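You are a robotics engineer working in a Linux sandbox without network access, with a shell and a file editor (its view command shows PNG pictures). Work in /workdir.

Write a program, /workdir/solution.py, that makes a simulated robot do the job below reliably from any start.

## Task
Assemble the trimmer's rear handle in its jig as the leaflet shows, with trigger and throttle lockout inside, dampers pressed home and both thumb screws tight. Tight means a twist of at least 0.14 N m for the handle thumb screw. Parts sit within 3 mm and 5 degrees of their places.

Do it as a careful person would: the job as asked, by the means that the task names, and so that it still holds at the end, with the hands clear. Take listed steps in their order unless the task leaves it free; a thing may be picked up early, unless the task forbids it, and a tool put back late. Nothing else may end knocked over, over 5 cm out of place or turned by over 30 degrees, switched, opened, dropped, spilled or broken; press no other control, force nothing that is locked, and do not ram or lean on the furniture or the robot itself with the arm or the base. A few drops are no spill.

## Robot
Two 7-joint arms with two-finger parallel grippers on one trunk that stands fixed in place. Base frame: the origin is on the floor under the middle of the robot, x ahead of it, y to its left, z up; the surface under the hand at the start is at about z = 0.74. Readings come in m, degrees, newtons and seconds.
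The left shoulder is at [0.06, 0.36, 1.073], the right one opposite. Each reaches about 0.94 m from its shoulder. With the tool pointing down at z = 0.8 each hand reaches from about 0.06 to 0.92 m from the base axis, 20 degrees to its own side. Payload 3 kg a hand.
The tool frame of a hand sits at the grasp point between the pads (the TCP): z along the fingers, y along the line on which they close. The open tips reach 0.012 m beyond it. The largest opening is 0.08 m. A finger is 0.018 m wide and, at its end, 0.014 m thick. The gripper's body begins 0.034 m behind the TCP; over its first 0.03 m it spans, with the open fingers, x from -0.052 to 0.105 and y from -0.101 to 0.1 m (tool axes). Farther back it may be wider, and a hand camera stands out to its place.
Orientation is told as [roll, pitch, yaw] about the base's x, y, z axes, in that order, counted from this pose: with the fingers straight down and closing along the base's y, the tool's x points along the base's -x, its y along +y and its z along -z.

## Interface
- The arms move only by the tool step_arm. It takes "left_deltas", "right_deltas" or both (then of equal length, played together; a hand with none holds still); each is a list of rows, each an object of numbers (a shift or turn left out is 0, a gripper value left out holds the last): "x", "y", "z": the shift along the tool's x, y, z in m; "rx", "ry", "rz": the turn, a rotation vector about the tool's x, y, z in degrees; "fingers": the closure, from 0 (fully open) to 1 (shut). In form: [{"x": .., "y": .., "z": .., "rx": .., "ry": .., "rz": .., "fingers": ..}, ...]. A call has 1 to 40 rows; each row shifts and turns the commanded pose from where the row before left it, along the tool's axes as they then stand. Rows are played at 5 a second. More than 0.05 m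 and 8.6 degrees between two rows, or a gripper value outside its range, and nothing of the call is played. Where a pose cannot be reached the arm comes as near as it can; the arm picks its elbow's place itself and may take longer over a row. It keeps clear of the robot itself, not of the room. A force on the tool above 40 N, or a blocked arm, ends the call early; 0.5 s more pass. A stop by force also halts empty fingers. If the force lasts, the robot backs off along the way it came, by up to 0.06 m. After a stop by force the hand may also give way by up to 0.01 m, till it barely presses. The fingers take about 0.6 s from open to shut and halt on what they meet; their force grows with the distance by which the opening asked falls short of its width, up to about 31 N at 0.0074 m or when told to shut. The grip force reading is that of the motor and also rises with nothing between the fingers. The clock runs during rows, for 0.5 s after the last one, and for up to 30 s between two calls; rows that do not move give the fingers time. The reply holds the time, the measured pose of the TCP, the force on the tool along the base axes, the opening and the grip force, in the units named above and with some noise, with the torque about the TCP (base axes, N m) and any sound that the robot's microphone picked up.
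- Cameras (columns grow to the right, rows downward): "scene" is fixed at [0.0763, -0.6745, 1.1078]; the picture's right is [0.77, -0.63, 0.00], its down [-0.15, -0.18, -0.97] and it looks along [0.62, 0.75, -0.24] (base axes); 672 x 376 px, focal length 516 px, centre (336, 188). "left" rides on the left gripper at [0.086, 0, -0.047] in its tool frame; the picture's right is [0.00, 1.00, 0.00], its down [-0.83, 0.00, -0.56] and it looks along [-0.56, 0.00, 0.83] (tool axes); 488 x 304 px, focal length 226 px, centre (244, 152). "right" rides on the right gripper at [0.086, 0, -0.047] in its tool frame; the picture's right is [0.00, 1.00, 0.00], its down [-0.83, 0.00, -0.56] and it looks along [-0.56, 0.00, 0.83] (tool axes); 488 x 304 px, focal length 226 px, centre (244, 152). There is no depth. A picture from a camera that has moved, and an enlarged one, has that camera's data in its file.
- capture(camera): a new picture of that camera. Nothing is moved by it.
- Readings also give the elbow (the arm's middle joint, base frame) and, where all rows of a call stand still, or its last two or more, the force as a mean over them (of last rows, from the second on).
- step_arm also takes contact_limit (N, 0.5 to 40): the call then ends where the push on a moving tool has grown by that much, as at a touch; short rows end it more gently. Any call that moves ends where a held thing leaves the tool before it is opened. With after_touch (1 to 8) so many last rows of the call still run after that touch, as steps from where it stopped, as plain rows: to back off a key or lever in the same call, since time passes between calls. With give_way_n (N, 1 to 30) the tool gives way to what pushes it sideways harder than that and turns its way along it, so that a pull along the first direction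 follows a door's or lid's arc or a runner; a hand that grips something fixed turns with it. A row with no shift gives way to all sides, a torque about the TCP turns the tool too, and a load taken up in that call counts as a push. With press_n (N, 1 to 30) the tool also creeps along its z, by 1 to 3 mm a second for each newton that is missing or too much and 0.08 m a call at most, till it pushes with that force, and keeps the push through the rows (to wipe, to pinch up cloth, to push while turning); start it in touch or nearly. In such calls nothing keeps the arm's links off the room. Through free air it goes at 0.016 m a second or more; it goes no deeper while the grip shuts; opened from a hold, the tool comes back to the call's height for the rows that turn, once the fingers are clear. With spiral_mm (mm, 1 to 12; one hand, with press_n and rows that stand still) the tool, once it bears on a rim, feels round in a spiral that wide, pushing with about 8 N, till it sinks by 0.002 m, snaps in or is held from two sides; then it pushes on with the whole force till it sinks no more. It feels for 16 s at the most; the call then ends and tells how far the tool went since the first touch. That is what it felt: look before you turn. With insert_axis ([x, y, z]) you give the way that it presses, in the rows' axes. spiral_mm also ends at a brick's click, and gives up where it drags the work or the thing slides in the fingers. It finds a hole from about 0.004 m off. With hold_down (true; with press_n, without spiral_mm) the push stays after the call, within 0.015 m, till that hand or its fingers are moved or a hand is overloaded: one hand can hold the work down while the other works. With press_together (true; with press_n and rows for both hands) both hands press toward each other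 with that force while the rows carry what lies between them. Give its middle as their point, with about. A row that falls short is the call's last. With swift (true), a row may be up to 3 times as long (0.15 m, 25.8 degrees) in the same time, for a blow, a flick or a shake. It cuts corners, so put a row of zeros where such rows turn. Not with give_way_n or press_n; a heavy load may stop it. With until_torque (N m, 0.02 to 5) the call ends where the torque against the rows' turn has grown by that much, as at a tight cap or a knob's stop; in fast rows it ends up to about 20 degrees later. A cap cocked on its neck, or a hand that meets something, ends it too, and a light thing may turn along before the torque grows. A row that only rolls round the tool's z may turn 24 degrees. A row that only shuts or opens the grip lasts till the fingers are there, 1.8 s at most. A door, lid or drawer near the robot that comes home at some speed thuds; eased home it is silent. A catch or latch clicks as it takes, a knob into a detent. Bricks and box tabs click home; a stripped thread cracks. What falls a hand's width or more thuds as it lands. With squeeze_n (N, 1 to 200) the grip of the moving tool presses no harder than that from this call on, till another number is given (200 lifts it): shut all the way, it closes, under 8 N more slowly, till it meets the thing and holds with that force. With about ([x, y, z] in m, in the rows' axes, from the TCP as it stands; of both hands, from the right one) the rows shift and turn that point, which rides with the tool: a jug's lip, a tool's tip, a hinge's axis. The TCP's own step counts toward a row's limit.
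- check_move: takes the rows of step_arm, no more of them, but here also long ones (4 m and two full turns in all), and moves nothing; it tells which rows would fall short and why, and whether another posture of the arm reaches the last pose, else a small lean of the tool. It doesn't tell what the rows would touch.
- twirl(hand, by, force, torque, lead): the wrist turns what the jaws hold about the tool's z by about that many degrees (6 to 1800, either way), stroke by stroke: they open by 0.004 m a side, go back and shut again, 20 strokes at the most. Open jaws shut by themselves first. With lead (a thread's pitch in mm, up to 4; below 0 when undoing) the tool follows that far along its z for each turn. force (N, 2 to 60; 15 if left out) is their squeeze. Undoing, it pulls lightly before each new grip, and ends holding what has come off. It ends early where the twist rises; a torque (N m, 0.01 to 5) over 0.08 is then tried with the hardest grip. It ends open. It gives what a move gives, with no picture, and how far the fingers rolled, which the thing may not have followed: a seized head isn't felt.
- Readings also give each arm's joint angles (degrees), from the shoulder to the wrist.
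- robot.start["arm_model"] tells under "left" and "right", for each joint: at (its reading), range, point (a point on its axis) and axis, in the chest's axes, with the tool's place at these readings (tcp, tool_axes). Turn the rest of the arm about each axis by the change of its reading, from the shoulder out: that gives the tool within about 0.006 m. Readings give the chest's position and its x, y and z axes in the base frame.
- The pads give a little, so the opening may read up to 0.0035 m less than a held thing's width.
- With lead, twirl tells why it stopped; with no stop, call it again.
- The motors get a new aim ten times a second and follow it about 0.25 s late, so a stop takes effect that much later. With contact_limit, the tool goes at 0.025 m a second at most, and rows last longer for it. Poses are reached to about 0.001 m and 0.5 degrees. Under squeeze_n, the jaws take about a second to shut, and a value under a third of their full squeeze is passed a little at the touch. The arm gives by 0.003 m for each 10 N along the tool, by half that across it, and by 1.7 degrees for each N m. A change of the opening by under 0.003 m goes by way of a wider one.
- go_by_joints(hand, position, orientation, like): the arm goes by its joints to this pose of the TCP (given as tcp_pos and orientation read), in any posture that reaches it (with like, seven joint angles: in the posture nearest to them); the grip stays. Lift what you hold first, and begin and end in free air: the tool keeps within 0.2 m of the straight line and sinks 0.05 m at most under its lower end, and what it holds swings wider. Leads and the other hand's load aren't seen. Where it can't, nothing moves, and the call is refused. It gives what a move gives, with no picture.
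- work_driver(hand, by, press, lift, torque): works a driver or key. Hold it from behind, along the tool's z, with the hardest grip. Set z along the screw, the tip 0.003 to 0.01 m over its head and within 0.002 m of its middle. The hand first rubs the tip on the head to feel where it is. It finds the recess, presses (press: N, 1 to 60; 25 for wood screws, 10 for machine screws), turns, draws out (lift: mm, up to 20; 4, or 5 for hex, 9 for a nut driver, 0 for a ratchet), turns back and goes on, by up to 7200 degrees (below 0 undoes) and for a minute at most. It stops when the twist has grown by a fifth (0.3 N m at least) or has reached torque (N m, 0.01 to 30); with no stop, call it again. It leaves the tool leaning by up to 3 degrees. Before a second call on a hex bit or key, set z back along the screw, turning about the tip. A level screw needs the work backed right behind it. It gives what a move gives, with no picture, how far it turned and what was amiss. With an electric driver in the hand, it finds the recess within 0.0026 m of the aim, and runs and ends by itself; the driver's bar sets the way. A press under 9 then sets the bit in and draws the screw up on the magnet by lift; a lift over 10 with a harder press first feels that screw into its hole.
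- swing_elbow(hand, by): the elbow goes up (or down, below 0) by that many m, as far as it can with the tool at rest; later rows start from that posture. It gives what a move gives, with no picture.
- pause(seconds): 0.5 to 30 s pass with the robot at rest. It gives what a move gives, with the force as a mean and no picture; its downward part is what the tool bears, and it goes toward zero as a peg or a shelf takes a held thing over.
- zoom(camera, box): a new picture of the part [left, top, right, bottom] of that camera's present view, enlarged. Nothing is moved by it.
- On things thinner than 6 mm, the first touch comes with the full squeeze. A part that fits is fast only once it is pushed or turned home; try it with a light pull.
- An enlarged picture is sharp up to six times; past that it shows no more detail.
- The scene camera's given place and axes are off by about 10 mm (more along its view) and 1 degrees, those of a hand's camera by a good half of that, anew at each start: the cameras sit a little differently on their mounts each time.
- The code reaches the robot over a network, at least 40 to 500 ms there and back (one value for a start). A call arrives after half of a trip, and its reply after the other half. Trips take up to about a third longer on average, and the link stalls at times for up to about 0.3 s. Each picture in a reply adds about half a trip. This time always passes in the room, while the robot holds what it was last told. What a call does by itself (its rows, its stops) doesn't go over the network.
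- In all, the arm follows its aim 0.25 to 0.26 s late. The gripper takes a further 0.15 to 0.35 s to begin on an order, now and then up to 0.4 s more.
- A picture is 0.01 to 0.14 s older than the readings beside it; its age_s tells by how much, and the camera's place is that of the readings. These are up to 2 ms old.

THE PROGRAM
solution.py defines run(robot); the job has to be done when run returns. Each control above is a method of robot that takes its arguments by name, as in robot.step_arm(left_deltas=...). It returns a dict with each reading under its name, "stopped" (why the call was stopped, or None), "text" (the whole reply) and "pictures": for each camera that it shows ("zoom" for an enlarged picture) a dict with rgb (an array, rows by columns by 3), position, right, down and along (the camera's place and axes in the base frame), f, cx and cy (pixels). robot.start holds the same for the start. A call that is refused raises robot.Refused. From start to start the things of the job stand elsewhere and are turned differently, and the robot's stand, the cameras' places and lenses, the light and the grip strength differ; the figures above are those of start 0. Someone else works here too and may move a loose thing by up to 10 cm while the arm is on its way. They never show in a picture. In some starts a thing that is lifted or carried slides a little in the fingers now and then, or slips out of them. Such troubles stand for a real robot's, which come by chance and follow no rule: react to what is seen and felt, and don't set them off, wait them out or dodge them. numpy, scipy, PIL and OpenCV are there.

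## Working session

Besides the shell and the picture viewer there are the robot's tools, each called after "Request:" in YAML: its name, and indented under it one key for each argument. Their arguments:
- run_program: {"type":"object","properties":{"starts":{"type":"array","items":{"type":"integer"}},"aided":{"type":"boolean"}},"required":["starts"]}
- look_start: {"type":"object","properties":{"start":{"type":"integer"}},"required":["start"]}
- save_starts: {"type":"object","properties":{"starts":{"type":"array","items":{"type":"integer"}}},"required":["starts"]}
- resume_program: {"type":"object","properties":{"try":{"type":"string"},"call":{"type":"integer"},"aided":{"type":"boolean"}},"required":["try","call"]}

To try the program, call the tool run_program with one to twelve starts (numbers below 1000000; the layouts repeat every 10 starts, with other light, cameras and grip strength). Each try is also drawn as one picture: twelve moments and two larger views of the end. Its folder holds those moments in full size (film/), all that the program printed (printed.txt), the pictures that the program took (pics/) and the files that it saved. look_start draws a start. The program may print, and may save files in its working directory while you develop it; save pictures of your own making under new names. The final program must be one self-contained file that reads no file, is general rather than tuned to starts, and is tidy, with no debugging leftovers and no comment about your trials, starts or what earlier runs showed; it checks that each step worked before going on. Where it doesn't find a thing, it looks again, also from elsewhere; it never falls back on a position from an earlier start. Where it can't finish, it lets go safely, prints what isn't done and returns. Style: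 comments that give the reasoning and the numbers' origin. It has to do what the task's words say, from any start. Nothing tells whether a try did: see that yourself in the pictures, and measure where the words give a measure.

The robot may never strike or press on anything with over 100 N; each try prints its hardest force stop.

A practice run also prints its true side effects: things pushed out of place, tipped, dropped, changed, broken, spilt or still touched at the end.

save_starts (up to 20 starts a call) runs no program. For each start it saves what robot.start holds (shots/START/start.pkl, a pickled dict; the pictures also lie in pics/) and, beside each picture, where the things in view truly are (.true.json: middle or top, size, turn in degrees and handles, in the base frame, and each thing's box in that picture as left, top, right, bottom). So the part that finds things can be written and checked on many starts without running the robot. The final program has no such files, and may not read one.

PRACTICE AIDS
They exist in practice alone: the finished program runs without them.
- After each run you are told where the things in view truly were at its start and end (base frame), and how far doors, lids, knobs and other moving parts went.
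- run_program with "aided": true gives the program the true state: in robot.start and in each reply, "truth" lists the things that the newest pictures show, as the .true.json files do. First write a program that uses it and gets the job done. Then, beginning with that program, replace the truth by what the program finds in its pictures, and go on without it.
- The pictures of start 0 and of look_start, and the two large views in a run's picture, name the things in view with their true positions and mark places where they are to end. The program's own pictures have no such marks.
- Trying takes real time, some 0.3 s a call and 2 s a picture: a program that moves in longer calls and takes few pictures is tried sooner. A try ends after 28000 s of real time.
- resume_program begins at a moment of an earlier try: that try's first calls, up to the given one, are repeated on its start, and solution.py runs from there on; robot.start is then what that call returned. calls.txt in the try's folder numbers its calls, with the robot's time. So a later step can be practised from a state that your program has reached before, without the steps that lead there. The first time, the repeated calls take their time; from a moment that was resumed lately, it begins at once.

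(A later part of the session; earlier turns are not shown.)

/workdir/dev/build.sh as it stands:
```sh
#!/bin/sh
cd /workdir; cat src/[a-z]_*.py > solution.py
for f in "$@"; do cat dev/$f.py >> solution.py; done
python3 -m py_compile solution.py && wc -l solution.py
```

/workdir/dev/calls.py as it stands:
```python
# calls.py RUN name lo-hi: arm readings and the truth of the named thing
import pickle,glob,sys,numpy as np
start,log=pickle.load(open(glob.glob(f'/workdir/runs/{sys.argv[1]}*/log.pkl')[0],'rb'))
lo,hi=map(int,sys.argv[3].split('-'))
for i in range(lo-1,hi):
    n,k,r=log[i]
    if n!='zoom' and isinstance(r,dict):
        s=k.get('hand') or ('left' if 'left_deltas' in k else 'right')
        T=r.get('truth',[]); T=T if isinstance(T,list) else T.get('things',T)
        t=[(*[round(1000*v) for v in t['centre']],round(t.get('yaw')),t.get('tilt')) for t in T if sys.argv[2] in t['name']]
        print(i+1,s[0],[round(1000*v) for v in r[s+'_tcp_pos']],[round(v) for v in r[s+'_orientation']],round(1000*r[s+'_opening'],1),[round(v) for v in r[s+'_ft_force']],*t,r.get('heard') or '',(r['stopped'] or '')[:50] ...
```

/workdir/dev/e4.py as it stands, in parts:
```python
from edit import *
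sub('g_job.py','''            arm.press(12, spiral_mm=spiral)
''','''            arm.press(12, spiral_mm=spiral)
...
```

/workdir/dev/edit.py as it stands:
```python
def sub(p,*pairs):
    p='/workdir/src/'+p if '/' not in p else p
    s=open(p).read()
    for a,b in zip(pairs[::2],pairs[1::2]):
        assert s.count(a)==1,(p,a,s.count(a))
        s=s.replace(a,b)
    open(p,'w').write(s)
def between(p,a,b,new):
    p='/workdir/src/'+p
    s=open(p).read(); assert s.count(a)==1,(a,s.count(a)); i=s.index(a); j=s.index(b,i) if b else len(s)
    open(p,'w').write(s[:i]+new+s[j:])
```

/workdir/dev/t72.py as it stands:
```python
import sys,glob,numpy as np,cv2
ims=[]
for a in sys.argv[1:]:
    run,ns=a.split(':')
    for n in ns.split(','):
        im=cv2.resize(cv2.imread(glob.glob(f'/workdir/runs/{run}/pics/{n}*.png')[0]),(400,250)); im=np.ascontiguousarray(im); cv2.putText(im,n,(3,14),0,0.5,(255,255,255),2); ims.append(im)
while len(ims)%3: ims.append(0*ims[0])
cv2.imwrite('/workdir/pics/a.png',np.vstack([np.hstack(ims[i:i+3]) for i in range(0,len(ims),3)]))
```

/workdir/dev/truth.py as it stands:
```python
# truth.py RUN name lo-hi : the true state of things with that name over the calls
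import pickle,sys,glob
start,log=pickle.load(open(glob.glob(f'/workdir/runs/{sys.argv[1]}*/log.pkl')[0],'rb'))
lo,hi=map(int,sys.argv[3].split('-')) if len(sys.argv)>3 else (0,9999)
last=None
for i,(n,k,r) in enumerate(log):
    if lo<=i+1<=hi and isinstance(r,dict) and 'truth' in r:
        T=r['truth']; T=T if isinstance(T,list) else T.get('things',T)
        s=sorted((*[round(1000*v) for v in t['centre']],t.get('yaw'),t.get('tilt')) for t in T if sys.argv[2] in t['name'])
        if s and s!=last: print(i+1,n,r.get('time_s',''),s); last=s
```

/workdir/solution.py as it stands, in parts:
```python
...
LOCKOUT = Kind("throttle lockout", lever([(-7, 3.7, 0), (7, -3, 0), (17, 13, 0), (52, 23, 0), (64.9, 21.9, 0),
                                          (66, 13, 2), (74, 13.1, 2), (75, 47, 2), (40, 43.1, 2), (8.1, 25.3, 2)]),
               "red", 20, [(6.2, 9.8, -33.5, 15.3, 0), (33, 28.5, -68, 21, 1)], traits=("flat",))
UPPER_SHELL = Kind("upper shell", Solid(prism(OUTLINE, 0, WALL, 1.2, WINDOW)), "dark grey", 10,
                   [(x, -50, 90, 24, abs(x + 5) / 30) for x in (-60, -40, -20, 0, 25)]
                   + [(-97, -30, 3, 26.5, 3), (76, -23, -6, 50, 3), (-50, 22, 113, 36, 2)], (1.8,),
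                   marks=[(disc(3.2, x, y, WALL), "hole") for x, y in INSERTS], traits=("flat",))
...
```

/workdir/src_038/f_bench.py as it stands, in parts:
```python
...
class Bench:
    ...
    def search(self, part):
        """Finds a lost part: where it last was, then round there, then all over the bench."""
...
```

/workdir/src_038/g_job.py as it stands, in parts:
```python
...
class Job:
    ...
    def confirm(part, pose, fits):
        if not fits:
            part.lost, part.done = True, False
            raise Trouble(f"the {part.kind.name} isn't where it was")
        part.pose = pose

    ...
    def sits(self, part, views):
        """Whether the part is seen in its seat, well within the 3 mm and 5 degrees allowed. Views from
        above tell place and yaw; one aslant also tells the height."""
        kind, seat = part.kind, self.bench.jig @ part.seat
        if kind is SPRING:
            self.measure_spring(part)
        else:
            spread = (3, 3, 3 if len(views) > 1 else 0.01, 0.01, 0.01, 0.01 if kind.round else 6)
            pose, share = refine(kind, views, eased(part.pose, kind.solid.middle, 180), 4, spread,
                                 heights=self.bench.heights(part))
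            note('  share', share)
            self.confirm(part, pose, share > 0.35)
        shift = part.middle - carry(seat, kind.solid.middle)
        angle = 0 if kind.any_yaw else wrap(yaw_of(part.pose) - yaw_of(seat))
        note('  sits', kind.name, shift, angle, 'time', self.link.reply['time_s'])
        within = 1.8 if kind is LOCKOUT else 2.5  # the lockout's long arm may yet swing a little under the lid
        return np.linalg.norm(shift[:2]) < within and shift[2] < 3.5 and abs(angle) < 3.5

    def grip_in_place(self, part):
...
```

View /workdir/pics/a.png

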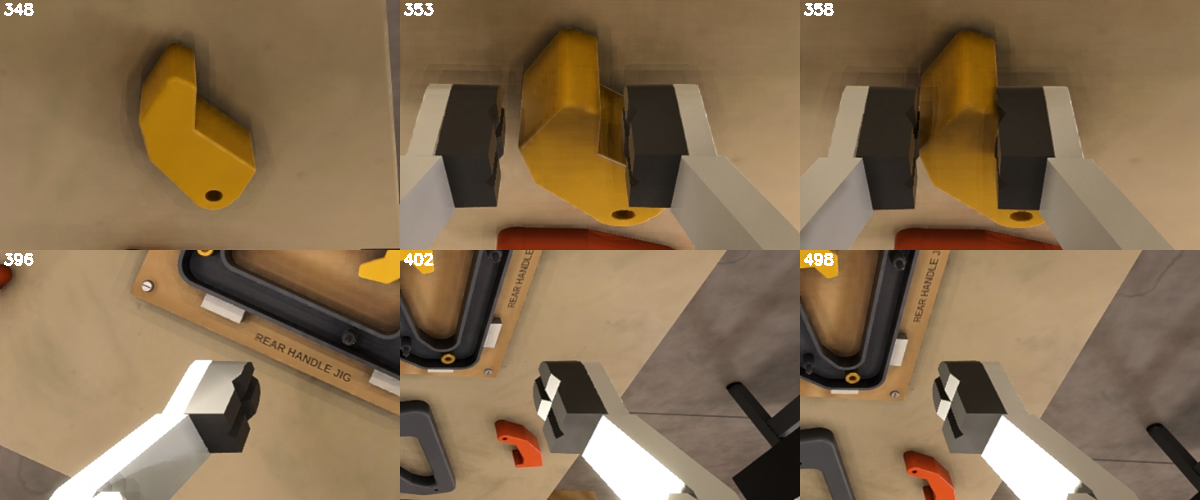

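```bash
cd /workdir/dev; ./py t72.py 040_start75:372,374,380,387,404,418,443,448,469,472,476,483; sed -n '364,392p' ../runs/040_start75/calls.txt | tr '\n' ';' | sed 's/ s / /g'
```

```text
364 474.4 step_arm;365 474.5 zoom;366 478.5 step_arm;367 478.6 zoom;368 484.6 step_arm;369 485.6 step_arm;370 486.5 step_arm;371 487.5 step_arm;372 490.7 step_arm;373 491.4 step_arm;374 493.1 step_arm;375 493.9 step_arm;376 494.0 zoom;377 495.6 step_arm;378 500.6 step_arm;379 501.5 step_arm;380 504.2 step_arm;381 505.8 step_arm;382 506.9 step_arm;383 508.4 step_arm;384 509.4 step_arm;385 516.6 step_arm;386 516.7 zoom;387 518.7 step_arm;388 518.8 zoom;389 522.8 step_arm;390 522.9 zoom;391 531.8 step_arm;392 531.8 zoom;
```

View /workdir/pics/a.png

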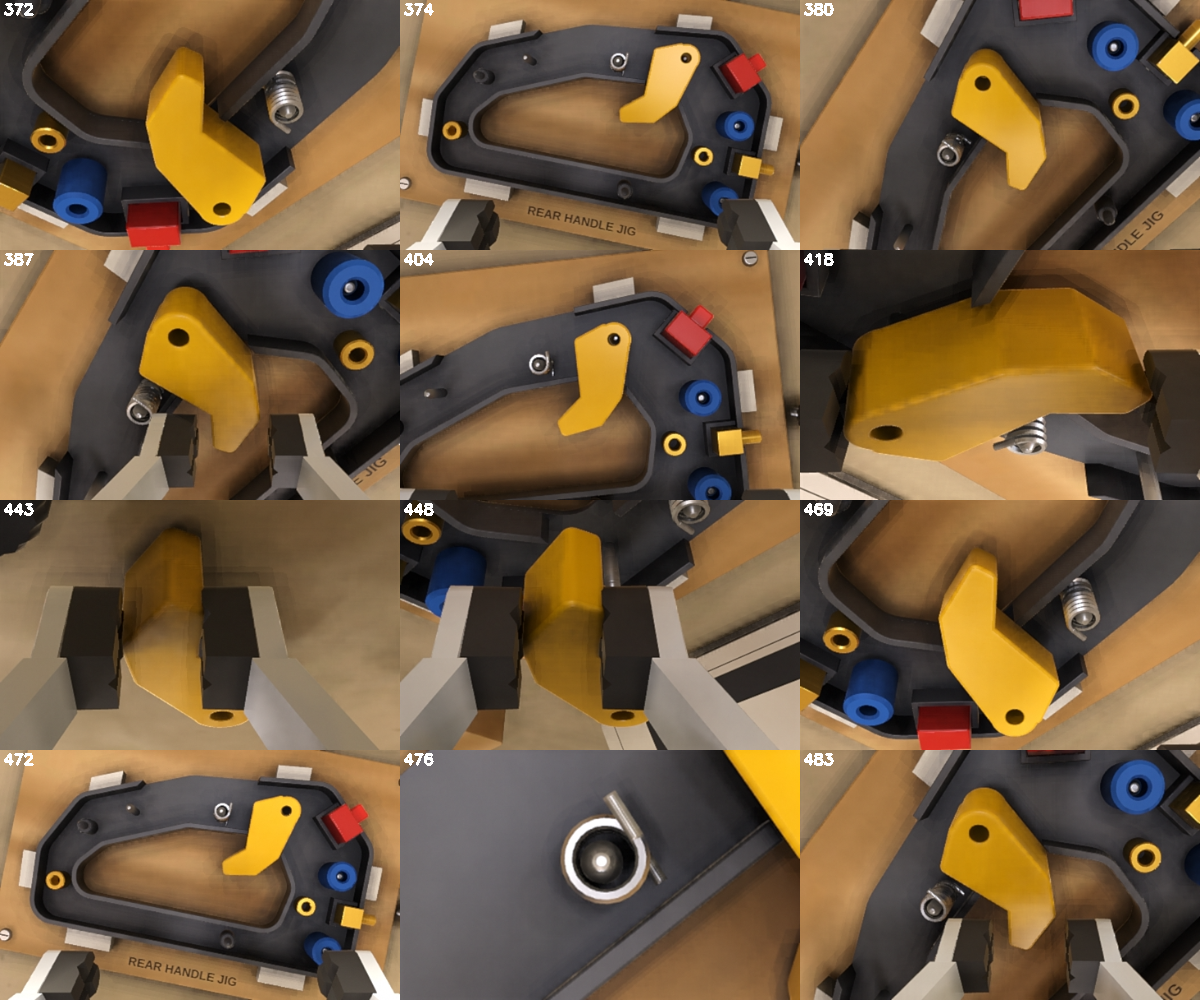

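```bash
cd /workdir/dev; L=$(ls ../runs/040_start74/pics | grep zoom.png | sort -n | tail -3 | cut -d_ -f1 | tr '\n' ',' | sed 's/,$//'); ./py t72.py 040_start74:$L; ./build.sh rec; sed -n 64,217p ../src/e_plan.py
```

```text
2260 solution.py
    body = [patch(-22, 22, -101, 101, -31, 11), patch(-52, -22, -30, 30, -41, 10)]
    camera = [patch(80, 97, -13, 13, -48, 9), patch(110, 110, -13, 13, -66, 9)]
    return np.vstack([finger, finger * (1, -1, 1), *body, *camera])


def grip_costs(tools, widths, heights, arms, least=PLAYS[-1]):
    """For each arm, the cost of each tool pose at a part of that width; infinite where it can't be."""
    lean = np.degrees(np.arccos(-tools[:, 2, 2].clip(-1, 1)))
    costs = np.array([np.where(lean < 62, arm.strain(tools) + (lean / 21) ** 2, np.inf) for arm in arms])
    for width in np.unique(widths):
        some = np.flatnonzero((widths == width) & np.isfinite(costs).any(0))
        for play, margin, cost in ((4, 5, 1.5), (4, 0.8, 1.5), (2, 0.8, 3), (2 * least, 0, 4), (least, 0, np.inf)):
            some = some[~heights.clears(tools[some], width + 2 * play, margin)]
            costs[:, some] += cost
    return costs


class Grips:
    """Ways to take a part: tool poses in the part's frame, with widths, styles and costs. Grips of one
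    style differ only in the side from which they come."""

    def __init__(self, entries):
        self.tools, self.widths, self.styles, self.costs = map(np.array, zip(*entries))

    def costs_at(self, pose, heights, arms, least=PLAYS[-1]):
        return grip_costs(pose @ self.tools, self.widths, heights, arms, least)


@functools.cache
def upright_grips(kind):
    """Grips from above. The tool may lean about the line on which the fingers close, which adds up to
    80 mm to its reach."""
    entries, stand = [], frame(700, 0, TABLE)
    own = Heights().stamp(kind.solid, stand)
    for style, (pitch, tips) in enumerate(itertools.product(range(-12, 49, 6), kind.tips)):
        for (x, y, direction, width, cost), flip in itertools.product(kind.grips, (-90, 90)):
            tool = hand(0, 0, 0, direction + flip, pitch)
            lift = tips - carry(tool, underside(0, 0)[underside(0, 0)[:, 2] > 0])[:, 2].min()
            depth = kind.solid.height - lift - carry(tool, (0, 0, 12))[2]  # how much of the pads' length holds
            tool = frame(*((x, y) - carry(tool, (0, 0, 12 - min(depth, 16) / 2))[:2]), lift) @ tool
            if depth > 3.8 and own.clears(stand @ tool, width + 2 * PLAYS[2], 0):
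                entries.append((tool, width, style, cost + 0.3 * (pitch < 0) + (6 / depth) ** 2))
    return Grips(entries)


def pinch_lines(kind, pose):
    """The lines across which a part that lies or leans can be pinched: (point, direction, width, cost)."""
    middle = kind.solid.middle[2]
    grips, level = kind.grips, math.degrees(math.atan2(pose[2, 1], pose[2, 0])) + 90  # the direction that lies level
    if kind.round:
        grips = all_round(grips[0][3]) if abs(pose[2, 2]) > 0.99 else [(0, 0, level, grips[0][3], 0)]
    lines = [((x, y, middle), frame(yaw=yaw)[:3, 0], width, min(cost, 3)) for x, y, yaw, width, cost in grips]
    if kind is SCREW:
        lines += [((0, 0, 7), direction, SHANK, 3) for _, direction, _, _ in lines]
    elif kind is not UPPER_SHELL:  # from its foot to its top
        length = 2 * (kind.solid.height - middle)
        lines += [((x, y, middle), (0, 0, 1), length, 1) for x, y, *_ in grips[:1 + kind.flat]]
    if kind.flat and abs(pose[2, 2]) < 0.8:  # a lever on its edge: at its peak, and from end to end if that is square
        peak = kind.points[np.argmax(kind.points[:, :2] @ pose[2, :2]), :2]
        lines.append(((*peak - 1.5 * pose[2, :2], middle), (0, 0, 1), kind.solid.height, 0))
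        across = frame(yaw=level)[:3, 0]
        ends = kind.points[np.argsort(kind.points @ across)[[0, -1]], :2]
        width = (ends[1] - ends[0]) @ across[:2]
        if 0.92 * math.dist(*ends) < width < 70:
            lines.append(((*ends.mean(0), middle), across, width, 2))
    return [(carry(pose, point), pose[:3, :3] @ direction, width, cost) for point, direction, width, cost in lines]


@functools.cache
def outline(kind):
    """Points along all of a part's edges."""
    edges = kind.fallen.solid.vertices[kind.fallen.solid.edges[:, :2]]
    return np.unique(np.linspace(edges[:, 0], edges[:, 1], 9).reshape(-1, 3).round(1), axis=0)


def toppled_grips(kind, pose, twisted):
    """Grips on a part that lies or leans, or that stands where no upright grip reaches it: tool poses, the
    part's poses in the tool's frame, widths, costs. The fingers always close level, and turn a part that
    is askew between them until it is square. If twisted, they may also turn one that lies about the vertical."""
    twists = range(-30, 31, 10) if (not kind.round if abs(pose[2, 2]) > 0.99 else twisted) else [0]
    # Each pad must have 3.5 mm of a flat side. A round part shoots away unless it is pinched at its widest.
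    reach, slack = (10, 0.8) if kind.round else (8.5, 2.4)
    entries, depths = [], (-5, -2, 2, 5.5, 8.5, 11, 14, 18)  # how far beyond the TCP the line may lie
    for point, direction, width, cost in pinch_lines(kind, pose):
        askew, heading = np.degrees([math.asin(np.clip(direction[2], -1, 1)), math.atan2(direction[1], direction[0])])
        if abs(askew) > 36:
            continue
        line = frame(*point, heading)
        squared = line @ frame(pitch=askew) @ inv(line) @ pose
        for side, pitch, depth, aside in itertools.product((-90, 90), PITCHES, depths, (0, -4, 4)):
            tool = hand(0, 0, 0, side, pitch) @ frame(aside, 0, -depth)
            held = inv(line @ tool) @ squared
            x, y, z = carry(held, outline(kind)).T
            between = (np.abs(x) < 9.5) & (z < 12) & (np.abs(y) < width / 2 + 20)
            touched = y[between & (np.abs(x) < 7.5) & (z < reach) & (z > -12)]
            # Nothing wider may lie between the fingers, and nothing reach the palm.
            if (len(touched) and np.ptp(touched) > width - slack and np.abs(y[between]).max() < width / 2 + 1.5
                    and (z > np.where(np.abs(x) < 24, -29, -39))[(x > -54) & (x < 100)].all()):
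                for twist in twists:
                    spread = 3 * round(abs(direction[2]) * 6) + 0.4 * abs(twist)  # it is so much wider while askew
                    entries.append((line @ frame(yaw=twist) @ tool, held, width + spread, cost + (askew / 12) ** 2
                                    + (twist / 10) ** 2 + (max(depth, 0) / 6) ** 2 + abs(aside) / 4))
    return [np.array(column) for column in zip(*entries)]


def righting(kind, picks, helds):
    """For each grip, how best to leave the part on the table: the cost, and the tool's pose over the
    origin. It falls upright by itself from a lean of 18 degrees, since even the spring only topples from
    27 on, and a flat part from 35. Short of that, less lean is still a step forward. A lever on its edge
    may instead be held by its faces and rolled about that edge; it is past its balance at a lean of 58."""
    rolls, pitches = np.array([(0, pitch) for pitch in PITCHES]
                              + [(side * roll, 0) for side in (-1, 1) for roll in range(36, 44, 2) if kind.flat]).T
    tools = np.array([nudge((0, 0, 0, roll, 0, 0)) @ hand(0, 0, 0, 0, pitch) for roll, pitch in zip(rolls, pitches)])
    ups = np.einsum("tj,gjk->gtk", tools[:, 2], helds)  # the vertical in the part's frame, and its origin's height
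    lean = np.degrees(np.arccos(ups[..., 2].clip(-1, 1)))
    low = (ups[..., :3] @ kind.points.T).min(2) + ups[..., 3]
    height = np.maximum(-low, 2 - (tools[:, 2, :3] @ underside(32, 0).T).min(1))
    costs = (height + low) + (pitches / 21) ** 2  # each millimetre that it would drop counts
    if kind.reversible:  # rather the same way up as it seems to have been
        lean, costs = np.minimum(lean, 180 - lean), costs + 4 * (lean > 90)
    if kind is SCREW:  # it is left lying
        lean = np.abs(lean - lean.clip(*SCREW_RESTS))
    share = lean / (35 if kind.flat else 18)
    on_edge = (rolls != 0) & (np.abs(picks[:, 2, :1]) < 0.01) & (lean < 56)
    falls_upright = (rolls == 0) & (share < 1.4)
    costs += np.select([on_edge, falls_upright], [lean / 3, 4 * share ** 2], 30 + lean / 3 + np.abs(rolls))
    return costs.min(1), [raised(tools[t], height[g, t]) for g, t in enumerate(costs.argmin(1))]


def presses(top):
    """Tool poses that set the shut fingertips, whose flat end measures 11 by 28 mm, amid these points, and
    their costs. A leaning finger touches with its edge; it reaches farthest on the top's near side."""
    middle, near = top.mean(0), 0.3 * top.mean(0) + 0.7 * top[top[:, 0].argmin()]
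    ways = [(middle, 0, 0), (middle, 0, -3.5), (middle, 0, 3.5), (middle, 15, 5.5), (middle, 30, 6), (near, 42, 6.5)]
    options = [(hand(*point, yaw, pitch) @ frame(x, y, -12), abs(x) / 2 + abs(y) / 6)
               for yaw in range(0, 360, 15) for y in (0, -9, 9) for point, pitch, x in ways]
    return map(np.array, zip(*options))


Transfer = collections.namedtuple("Transfer", "cost arm grip width goal held", defaults=[None] * 5)
NO_WAY = Transfer(np.inf)


def best_transfer(grips, arms, taking, goal, leaving, any_yaw=False):
    """The cheapest arm and grip, given their costs where the part is taken and where it is left."""
    last = np.tile(np.arange(len(grips.costs)), (len(arms), 1))
    if any_yaw:  # the part may be left by any grip of the same style
        for style in np.unique(grips.styles):
            same = np.flatnonzero(grips.styles == style)
            last[:, same] = same[leaving[:, same].argmin(1)][:, None]
    total = taking + np.take_along_axis(leaving, last, 1) + grips.costs
    a, g = np.unravel_index(total.argmin(), total.shape)
    return Transfer(total[a, g], arms[a], grips.tools[g], grips.widths[g],
                    goal @ grips.tools[last[a, g]] @ inv(grips.tools[g]))
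```

View /workdir/pics/a.png

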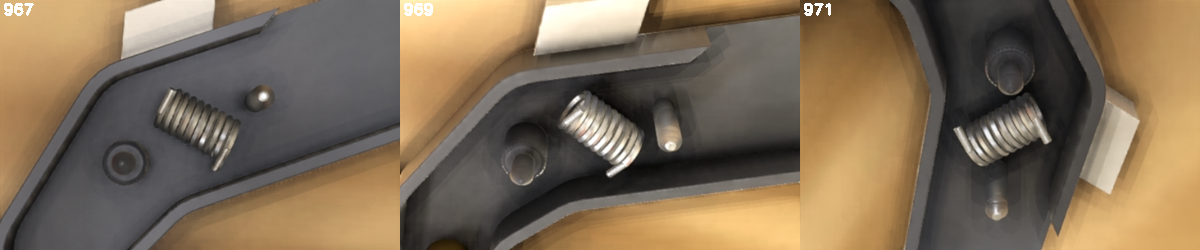

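Request:
run_program:
  starts: [74,75]
  aided: true

```text
start 74: the program ran to its end; ended at 1016 s after 417 calls; force stops 0; side effects: none; picture: runs/041_start74/film.png
truly, at the start (base frame, m): upper handle shell middle [0.839, 0.283, 0.747], turned -169.0 degrees; throttle trigger middle [0.653, 0.173, 0.749], turned -119.0 degrees; throttle lockout lever middle [0.796, 0.14, 0.749], turned -27.0 degrees; return spring middle [0.723, 0.144, 0.749], turned -117.0 degrees; stop switch middle [0.698, -0.256, 0.749], turned 88.0 degrees; throttle cable guide middle [0.654, -0.165, 0.749], turned 50.0 degrees; vibration damper middle [0.659, -0.385, 0.749], turned -53.0 degrees; vibration damper middle [0.619, -0.381, 0.749], turned -60.0 degrees; handle thumb screw middle [0.788, -0.251, 0.757], turned 168.0 degrees; handle thumb screw middle [0.798, -0.435, 0.757], turned -45.0 degrees; line eyelet middle [0.665, -0.46, 0.75], turned -90.0 degrees; lower handle shell middle [0.769, -0.049, 0.763], turned -90.0 degrees; line eyelet middle [0.665, -0.535, 0.75], turned -84.0 degrees
truly, at the end (base frame, m): upper handle shell middle [0.769, -0.05, 0.773], turned -90.0 degrees; throttle trigger middle [0.789, -0.083, 0.765], turned -89.0 degrees; throttle lockout lever middle [0.808, -0.032, 0.765], turned -90.0 degrees; return spring middle [0.798, -0.055, 0.765], turned -91.0 degrees; throttle cable guide middle [0.751, -0.153, 0.765], turned -90.0 degrees; handle thumb screw middle [0.751, -0.12, 0.777], turned 155.0 degrees; handle thumb screw middle [0.735, 0.041, 0.777], turned 33.0 degrees; line eyelet middle [0.665, -0.535, 0.75], turned -84.0 degrees; line eyelet middle [0.665, -0.46, 0.75], turned -90.0 degrees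; cracked pulley middle [0.795, 0.645, 0.756], turned -90.0 degrees; line head housing middle [0.795, -0.53, 0.761], turned -80.0 degrees; scrap tray middle [0.81, 0.81, 0.754], turned -90.0 degrees; friction plate middle [0.905, 0.645, 0.747], turned -90.0 degrees
Trying again: the part has slipped out of the fingers.
The handle is assembled and both thumb screws are tight.
calls 417 cpu 14.2
MB 287

start 75: the program ran to its end; ended at 1123 s after 572 calls; force stops 0; side effects: none; picture: runs/041_start75/film.png
truly, at the start (base frame, m): upper handle shell middle [0.768, 0.311, 0.747], turned -72.0 degrees; throttle trigger middle [0.596, 0.16, 0.749], turned 31.0 degrees; throttle lockout lever middle [0.623, 0.263, 0.749], turned 103.0 degrees; return spring middle [0.884, 0.062, 0.749], turned 138.0 degrees; stop switch middle [0.756, -0.295, 0.749], turned 113.0 degrees; throttle cable guide middle [0.634, -0.336, 0.749], turned -173.0 degrees; vibration damper middle [0.915, -0.29, 0.749], turned 17.0 degrees; vibration damper middle [0.791, -0.194, 0.749], turned 148.0 degrees; handle thumb screw middle [0.695, -0.274, 0.757], turned 46.0 degrees; handle thumb screw middle [0.758, -0.145, 0.757], turned 47.0 degrees; line eyelet middle [0.665, -0.41, 0.75], turned -90.0 degrees; line eyelet middle [0.665, -0.485, 0.75], turned -84.0 degrees; screw block middle [0.85, -0.25, 0.753], turned -90.0 degrees; lower handle shell middle [0.769, 0.001, 0.763], turned -90.0 degrees
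truly, at the end (base frame, m): upper handle shell middle [0.769, 0.001, 0.773], turned -90.0 degrees; throttle trigger middle [0.789, -0.033, 0.765], turned -89.0 degrees; throttle lockout lever middle [0.808, 0.018, 0.765], turned -91.0 degrees; return spring middle [0.798, -0.004, 0.765], turned -89.0 degrees; stop switch middle [0.81, -0.084, 0.765], turned -136.0 degrees; vibration damper middle [0.727, -0.085, 0.766], turned 153.0 degrees; vibration damper middle [0.774, -0.084, 0.766], turned -76.0 degrees; handle thumb screw middle [0.736, 0.091, 0.777], turned -123.0 degrees; handle thumb screw middle [0.751, -0.069, 0.777], turned 87.0 degrees; feed spring middle [0.67, -0.59, 0.747], turned -90.0 degrees; line eyelet middle [0.665, -0.485, 0.75], turned -84.0 degrees; line eyelet middle [0.665, -0.41, 0.75], turned -90.0 degrees; cracked pulley middle [0.795, 0.695, 0.756], turned -90.0 degrees; line head housing middle [0.795, -0.48, 0.761], turned -80.0 degrees; scrap tray middle [0.81, 0.86, 0.754], turned -90.0 degrees; friction plate middle [0.905, 0.695, 0.747], turned -90.0 degrees
Trying again: the fingers closed to 0 mm on the trigger.
The handle is assembled and both thumb screws are tight.
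calls 572 cpu 22.3
MB 331
```

```bash
cp /workdir/solution_040.py /workdir/solution.py; cd /workdir/runs; grep -E "trigger|calibrated|shut 0" 041_start75/notes.txt | cut -c1-190; grep -B12 -A1 "TROUBLE" 041_start75/notes.txt | grep -E "lower|shut|shell"| cut -c1-150; grep -E "sits" 041_start75/notes.txt | head -8; cd ../dev; ./py truth.py 041_start75 trigger | head -24
```

```text
 56 calibrated right [1.16 2.53 -9.05 0.23 -0.13 0.09] [768.9 -4.41 751.14 -0 -0 -90.01] 0.88
 63 calibrated right [1.31 3.34 -10.1 0.28 -0.17 0.13] [768.79 -4.51 752.39 -0 -0 -90.05] 0.88
 82 calibrated left [-0.79 -6.23 4.59 0.25 -0.48 0.32] [768.92 -4.23 751.29 -0 -0 -90.02] 0.86
 82 calibrated left [-0.67 -5.59 3.62 0.3 -0.52 0.4] [768.85 -4.18 752.39 -0 -0 -90.11] 0.87
 82 trigger [(1.13, 596, 182, 31)]
270 plan trigger right direct cost 6.70 pitch -6.00 -6.00 yaw 40.20 grip [-21.68 -39.28 24.01] 17.50
272   measured trigger 1 [597.1 182.29 740.42 0 -0 31.16] change [1.46 0.06 0.02] 1.00
272 plan trigger right direct cost 5.88 pitch -6.00 -6.00 yaw 40.20 grip [-21.68 -39.28 24.01] 17.50
276   measured trigger 2 [597.3 182.31 740.52 0 -0 31.15] change [0.2 0.01 0.1] 0.99
304   sits trigger [-0.82 2.91 8.33] -2.77 time 413.80
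308 plan trigger left direct cost 6.80 pitch -12.00 -12.00 yaw 40.20 grip [-22.4 -39.88 24.38] 17.50
313   measured trigger 1 [806.2 -44.45 764.75 0 -0 -93.96] change [0.88 -0.94 0.02] 0.36
313 plan trigger left direct cost 5.85 pitch -12.00 -12.00 yaw 40.20 grip [-22.4 -39.88 24.38] 17.50
319   measured trigger 2 [806.72 -44.15 764.74 0 -0 -93.35] change [0.52 0.29 -0.01] 0.27
325   shut 0.00 28.10 [-0.6, -0.2, 0.5]
325 TROUBLE the fingers closed to 0 mm on the trigger
340 trigger []
346   located trigger 0.92 [788.82 -31.51 772.85] lean 12.57 yaw -91.44
346   settled trigger False [788.82 -31.51 772.85] 12.57 6.96
346 plan trigger right via [ 699. -222.] lean 2 cost 6.98 pitch -12.00 0.00 yaw 88.64 grip [-4.61 -15.57 23.36] 28.00
368   located trigger 0.85 [700.39 -199.07 750.58] lean 0.47 yaw -147.12
368   settled trigger True [700.39 -199.07 749.89] 0.00 0.69
368 plan trigger right direct cost 6.18 pitch 6.00 6.00 yaw -139.80 grip [-21.68 -39.28 24.01] 17.50
370   measured trigger 1 [701.22 -220.41 740.42 0 0 -146.92] change [0.93 0.53 0.03] 0.99
370 plan trigger right direct cost 5.52 pitch 6.00 6.00 yaw -139.80 grip [-21.68 -39.28 24.01] 17.50
375   measured trigger 2 [701.38 -220.52 740.49 -0 0 -146.99] change [0.16 -0.11 0.07] 0.92
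395   sits trigger [0.33 0.24 1.17] 1.18 time 546.10
431   sits trigger [-0.39 -0.64 1.17] 1.03 time 592.50
318     lower [0.86 -1.24 -0.77] [-0.2, 0.6, 0.1] None None
325   shut 0.00 28.10 [-0.6, -0.2, 0.5]
115   sits damper [0.39 -0.04 0.89] 0 time 157.70
147   sits damper [0 -0.72 0.89] 0 time 203.40
147   sits damper [0.23 0.74 3.48] 0 time 203.40
177   sits cable guide [-0.2 0.19 0.18] 1.68 time 238.10
177   sits damper [0.01 -0.8 0.89] 0 time 238.10
177   sits damper [-0.27 1.02 3.48] 0 time 238.10
205   sits stop switch [0.2 0.45 1.75] -0.59 time 273.70
205   sits cable guide [-0.34 -0.68 0.18] 0.89 time 273.70
1 step_arm 2.8 [(596, 160, 749, 31.0, 0)]
279 step_arm 378.9 [(596, 160, 750, 31.0, 0)]
282 step_arm 381.6 [(597, 160, 774, 31.0, 0)]
283 step_arm 386.6 [(786, -33, 804, -90.0, 1)]
284 step_arm 387.5 [(787, -32, 803, -90.0, 0)]
286 step_arm 388.8 [(787, -33, 789, -90.0, 1)]
287 step_arm 389.5 [(789, -32, 788, -90.0, 1)]
288 step_arm 390.3 [(789, -32, 789, -90.0, 1)]
289 step_arm 391.1 [(789, -32, 788, -90.0, 1)]
290 step_arm 391.9 [(788, -32, 789, -90.0, 0)]
291 step_arm 392.6 [(789, -32, 789, -90.0, 1)]
292 step_arm 393.4 [(788, -33, 788, -90.0, 1)]
293 step_arm 394.3 [(788, -32, 788, -90.0, 0)]
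295 step_arm 396.2 [(789, -31, 783, -89.0, 3)]
296 step_arm 399.9 [(789, -32, 770, -92.0, 18)]
297 step_arm 401.1 [(789, -32, 771, -91.0, 15)]
298 step_arm 402.4 [(789, -32, 771, -94.0, 14)]
352 step_arm 482.6 [(789, -32, 772, -91.0, 12)]
355 step_arm 485.1 [(790, -33, 796, -91.0, 12)]
356 step_arm 490.1 [(700, -202, 779, -147.0, 5)]
357 step_arm 491.0 [(699, -202, 768, -147.0, 5)]
358 step_arm 493.8 [(700, -199, 751, -147.0, 5)]
359 step_arm 495.0 [(701, -199, 749, -147.0, 0)]
379 step_arm 527.0 [(701, -200, 750, -148.0, 1)]
```

```bash
cd /workdir/dev; cat > t73.py <<'E'
import glob,re,numpy as np,collections
D=collections.defaultdict(list)
for f in sorted(glob.glob('/workdir/runs/0*/notes.txt')):
    if int(f.split('/')[-2][:3])<22: continue
    prev=''
    for l in open(f):
        m=re.search(r'(\d+) +sits ([a-z ]+) \[(.*)\] (\S+)',l)
        if m and m[1]!=prev: D[m[2]].append((float(m[3].split()[2]),f.split('/')[-2]))
        if m: prev=m[1]
for k,v in D.items(): print(k,len(v),sorted(set(v))[-6:])
E
./py t73.py; awk '$1>=128 && $1<=150' ../runs/041_start75/notes.txt | cut -c1-170; ./py calls.py 041_start75 damper 138-146
```

```text
trigger 36 [(2.12, '038_start61'), (2.13, '037_start55'), (2.16, '036_start48'), (2.2, '038_start68'), (2.25, '036_start45'), (8.33, '041_start75')]
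damper 72 [(2.05, '037_start57'), (2.11, '037_start53'), (2.14, '036_start47'), (2.43, '027_start22'), (2.45, '027_start22'), (2.77, '038_start59')]
cable guide 39 [(1.55, '041_start74'), (1.63, '027_start23'), (1.63, '027_start24'), (1.71, '037_start53'), (1.81, '038_start54'), (2.02, '027_start26')]
stop switch 72 [(2.78, '036_start44'), (2.79, '036_start44'), (2.96, '027_start20'), (3.12, '041_start74'), (3.25, '027_start23'), (3.7, '027_start24')]
return spring 117 [(0.0, '038_start60'), (0.0, '038_start61'), (0.0, '038_start62'), (-0.0, '038_start68'), (-0.0, '041_start74'), (0.0, '041_start75')]
throttle lockout 37 [(2.24, '037_start55'), (2.25, '037_start51'), (2.28, '023_start14'), (2.35, '041_start74'), (2.4, '036_start44'), (2.56, '038_start61')]
upper shell 45 [(0.44, '037_start53'), (0.48, '034_start36'), (0.54, '027_start27'), (0.6, '038_start56'), (0.62, '024_start16'), (1.24, '038_start61')]
129   shut 16.10 35.50 [-0.6, 1.0, -0.4]
130   in hand [-0.18 -0.07 0.05 -0.09 0.17 -0.07]
133   hold [0 0.11] 0.70 0.70 fit [-0.19 0.12 -0.16 0.32 1.48 0.18] 1.00 16.10
137   hold [0 0] 0.73 0.73 fit [0.21 0.16 -0.49 0.35 1.39 0.23] 1.00 16.10
137   aligned [-0.04 0.1 0.94] 0.12
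138     lower [-1.45 -0.28 -13.95] [-0.2, -0.7, -0.4] stopped in row 6 (right hand): the force None
139     pressed 12 {} [-3.3, -0.5, 11.6] snap 
139   gap -0.05 [-1.45 -1.08 0.05]
147   shell [768.68 -4.14 752.39 -0 -0 -89.99] 0.84 change [-1.36 -0.43 -0 0 0 -0.03]
147   share 1.00
147   sits damper [0 -0.72 0.89] 0 time 203.40
147   share 1.00
147   sits damper [0.23 0.74 3.48] 0 time 203.40
147 plan cable guide right direct cost 3.78 pitch 0.00 0.00 yaw -90.00 grip [0 0 25.1] 12.00
149   measured cable guide 1 [639.6 -334.57 740.41 -0 -0 -173.82] change [1.52 2.45 0.01] 0.97
149 plan cable guide right direct cost 3.00 pitch 0.00 0.00 yaw -90.00 grip [0 0 25.1] 12.00
138 r [730, -88, 793] [0, 24, -45] 16.1 [0, -1, 0] (727, -84, 778, 153, 1) (774, -85, 766, -76, 0)  stopped in row 6 (right hand): the force on the to
139 r [730, -87, 781] [0, 24, -45] 16.1 [-3, 0, 12] (727, -84, 766, 153, 0) (774, -84, 766, -76, 0) snap 
140 r [730, -87, 781] [0, 24, -45] 16.1 [0, 1, 6] (727, -84, 766, 153, 0) (774, -84, 766, -76, 0)  
141 r [730, -87, 781] [0, 24, -45] 25.9 [0, 0, 0] (726, -84, 766, 153, 0) (773, -84, 766, -76, 0)  
142 r [730, -87, 798] [0, 24, -45] 25.9 [-1, 0, 0] (726, -84, 766, 153, 0) (773, -84, 766, -76, 0)  
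143 r [730, -88, 802] [0, 24, -45] 25.9 [0, -1, 0] (726, -84, 766, 153, 0) (773, -84, 766, -76, 0)  
144 r [731, -87, 842] [0, 24, -45] 79.7 [0, 1, 0] (726, -84, 766, 153, 0) (773, -84, 766, -76, 0)  
146 r [724, -15, 858] [0, 34, -168] 79.7 [-1, 0, 0] (726, -84, 766, 153, 0) (773, -84, 766, -76, 0)  
```

```bash
cd /workdir/dev; cat > e5.py <<'E'
from edit import *
sub('g_job.py','''        within = 1.8 if kind is LOCKOUT else 2.5  # the lockout's long arm may yet swing a little under the lid
        return np.linalg.norm(shift[:2]) < within and shift[2] < 3.5 and abs(angle) < 3.5
''','''        # Between the walls a part's height reads up to 4 mm too much. One that is higher still is cocked on its pin.
        down = shift[2] < (3.5 if kind is UPPER_SHELL else 5.5)
        self.confirm(part, part.pose, down or kind is UPPER_SHELL)
        within = 1.8 if kind is LOCKOUT else 2.5  # the lockout's long arm may yet swing a little under the lid
        return down and np.linalg.norm(shift[:2]) < within and abs(angle) < 3.5
''')
E
./py e5.py; ./py final.py; diff /workdir/solution_040.py /workdir/solution.py
```

```text
2184 lines; long: []
unused def run
unused in __init__ self
unused in __init__ self
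2027a2028,2030
>         # Between the walls a part's height reads up to 4 mm too much. One that is higher still is cocked on its pin.
>         down = shift[2] < (3.5 if kind is UPPER_SHELL else 5.5)
>         self.confirm(part, part.pose, down or kind is UPPER_SHELL)
2029c2032
<         return np.linalg.norm(shift[:2]) < within and shift[2] < 3.5 and abs(angle) < 3.5
---
>         return down and np.linalg.norm(shift[:2]) < within and abs(angle) < 3.5
```

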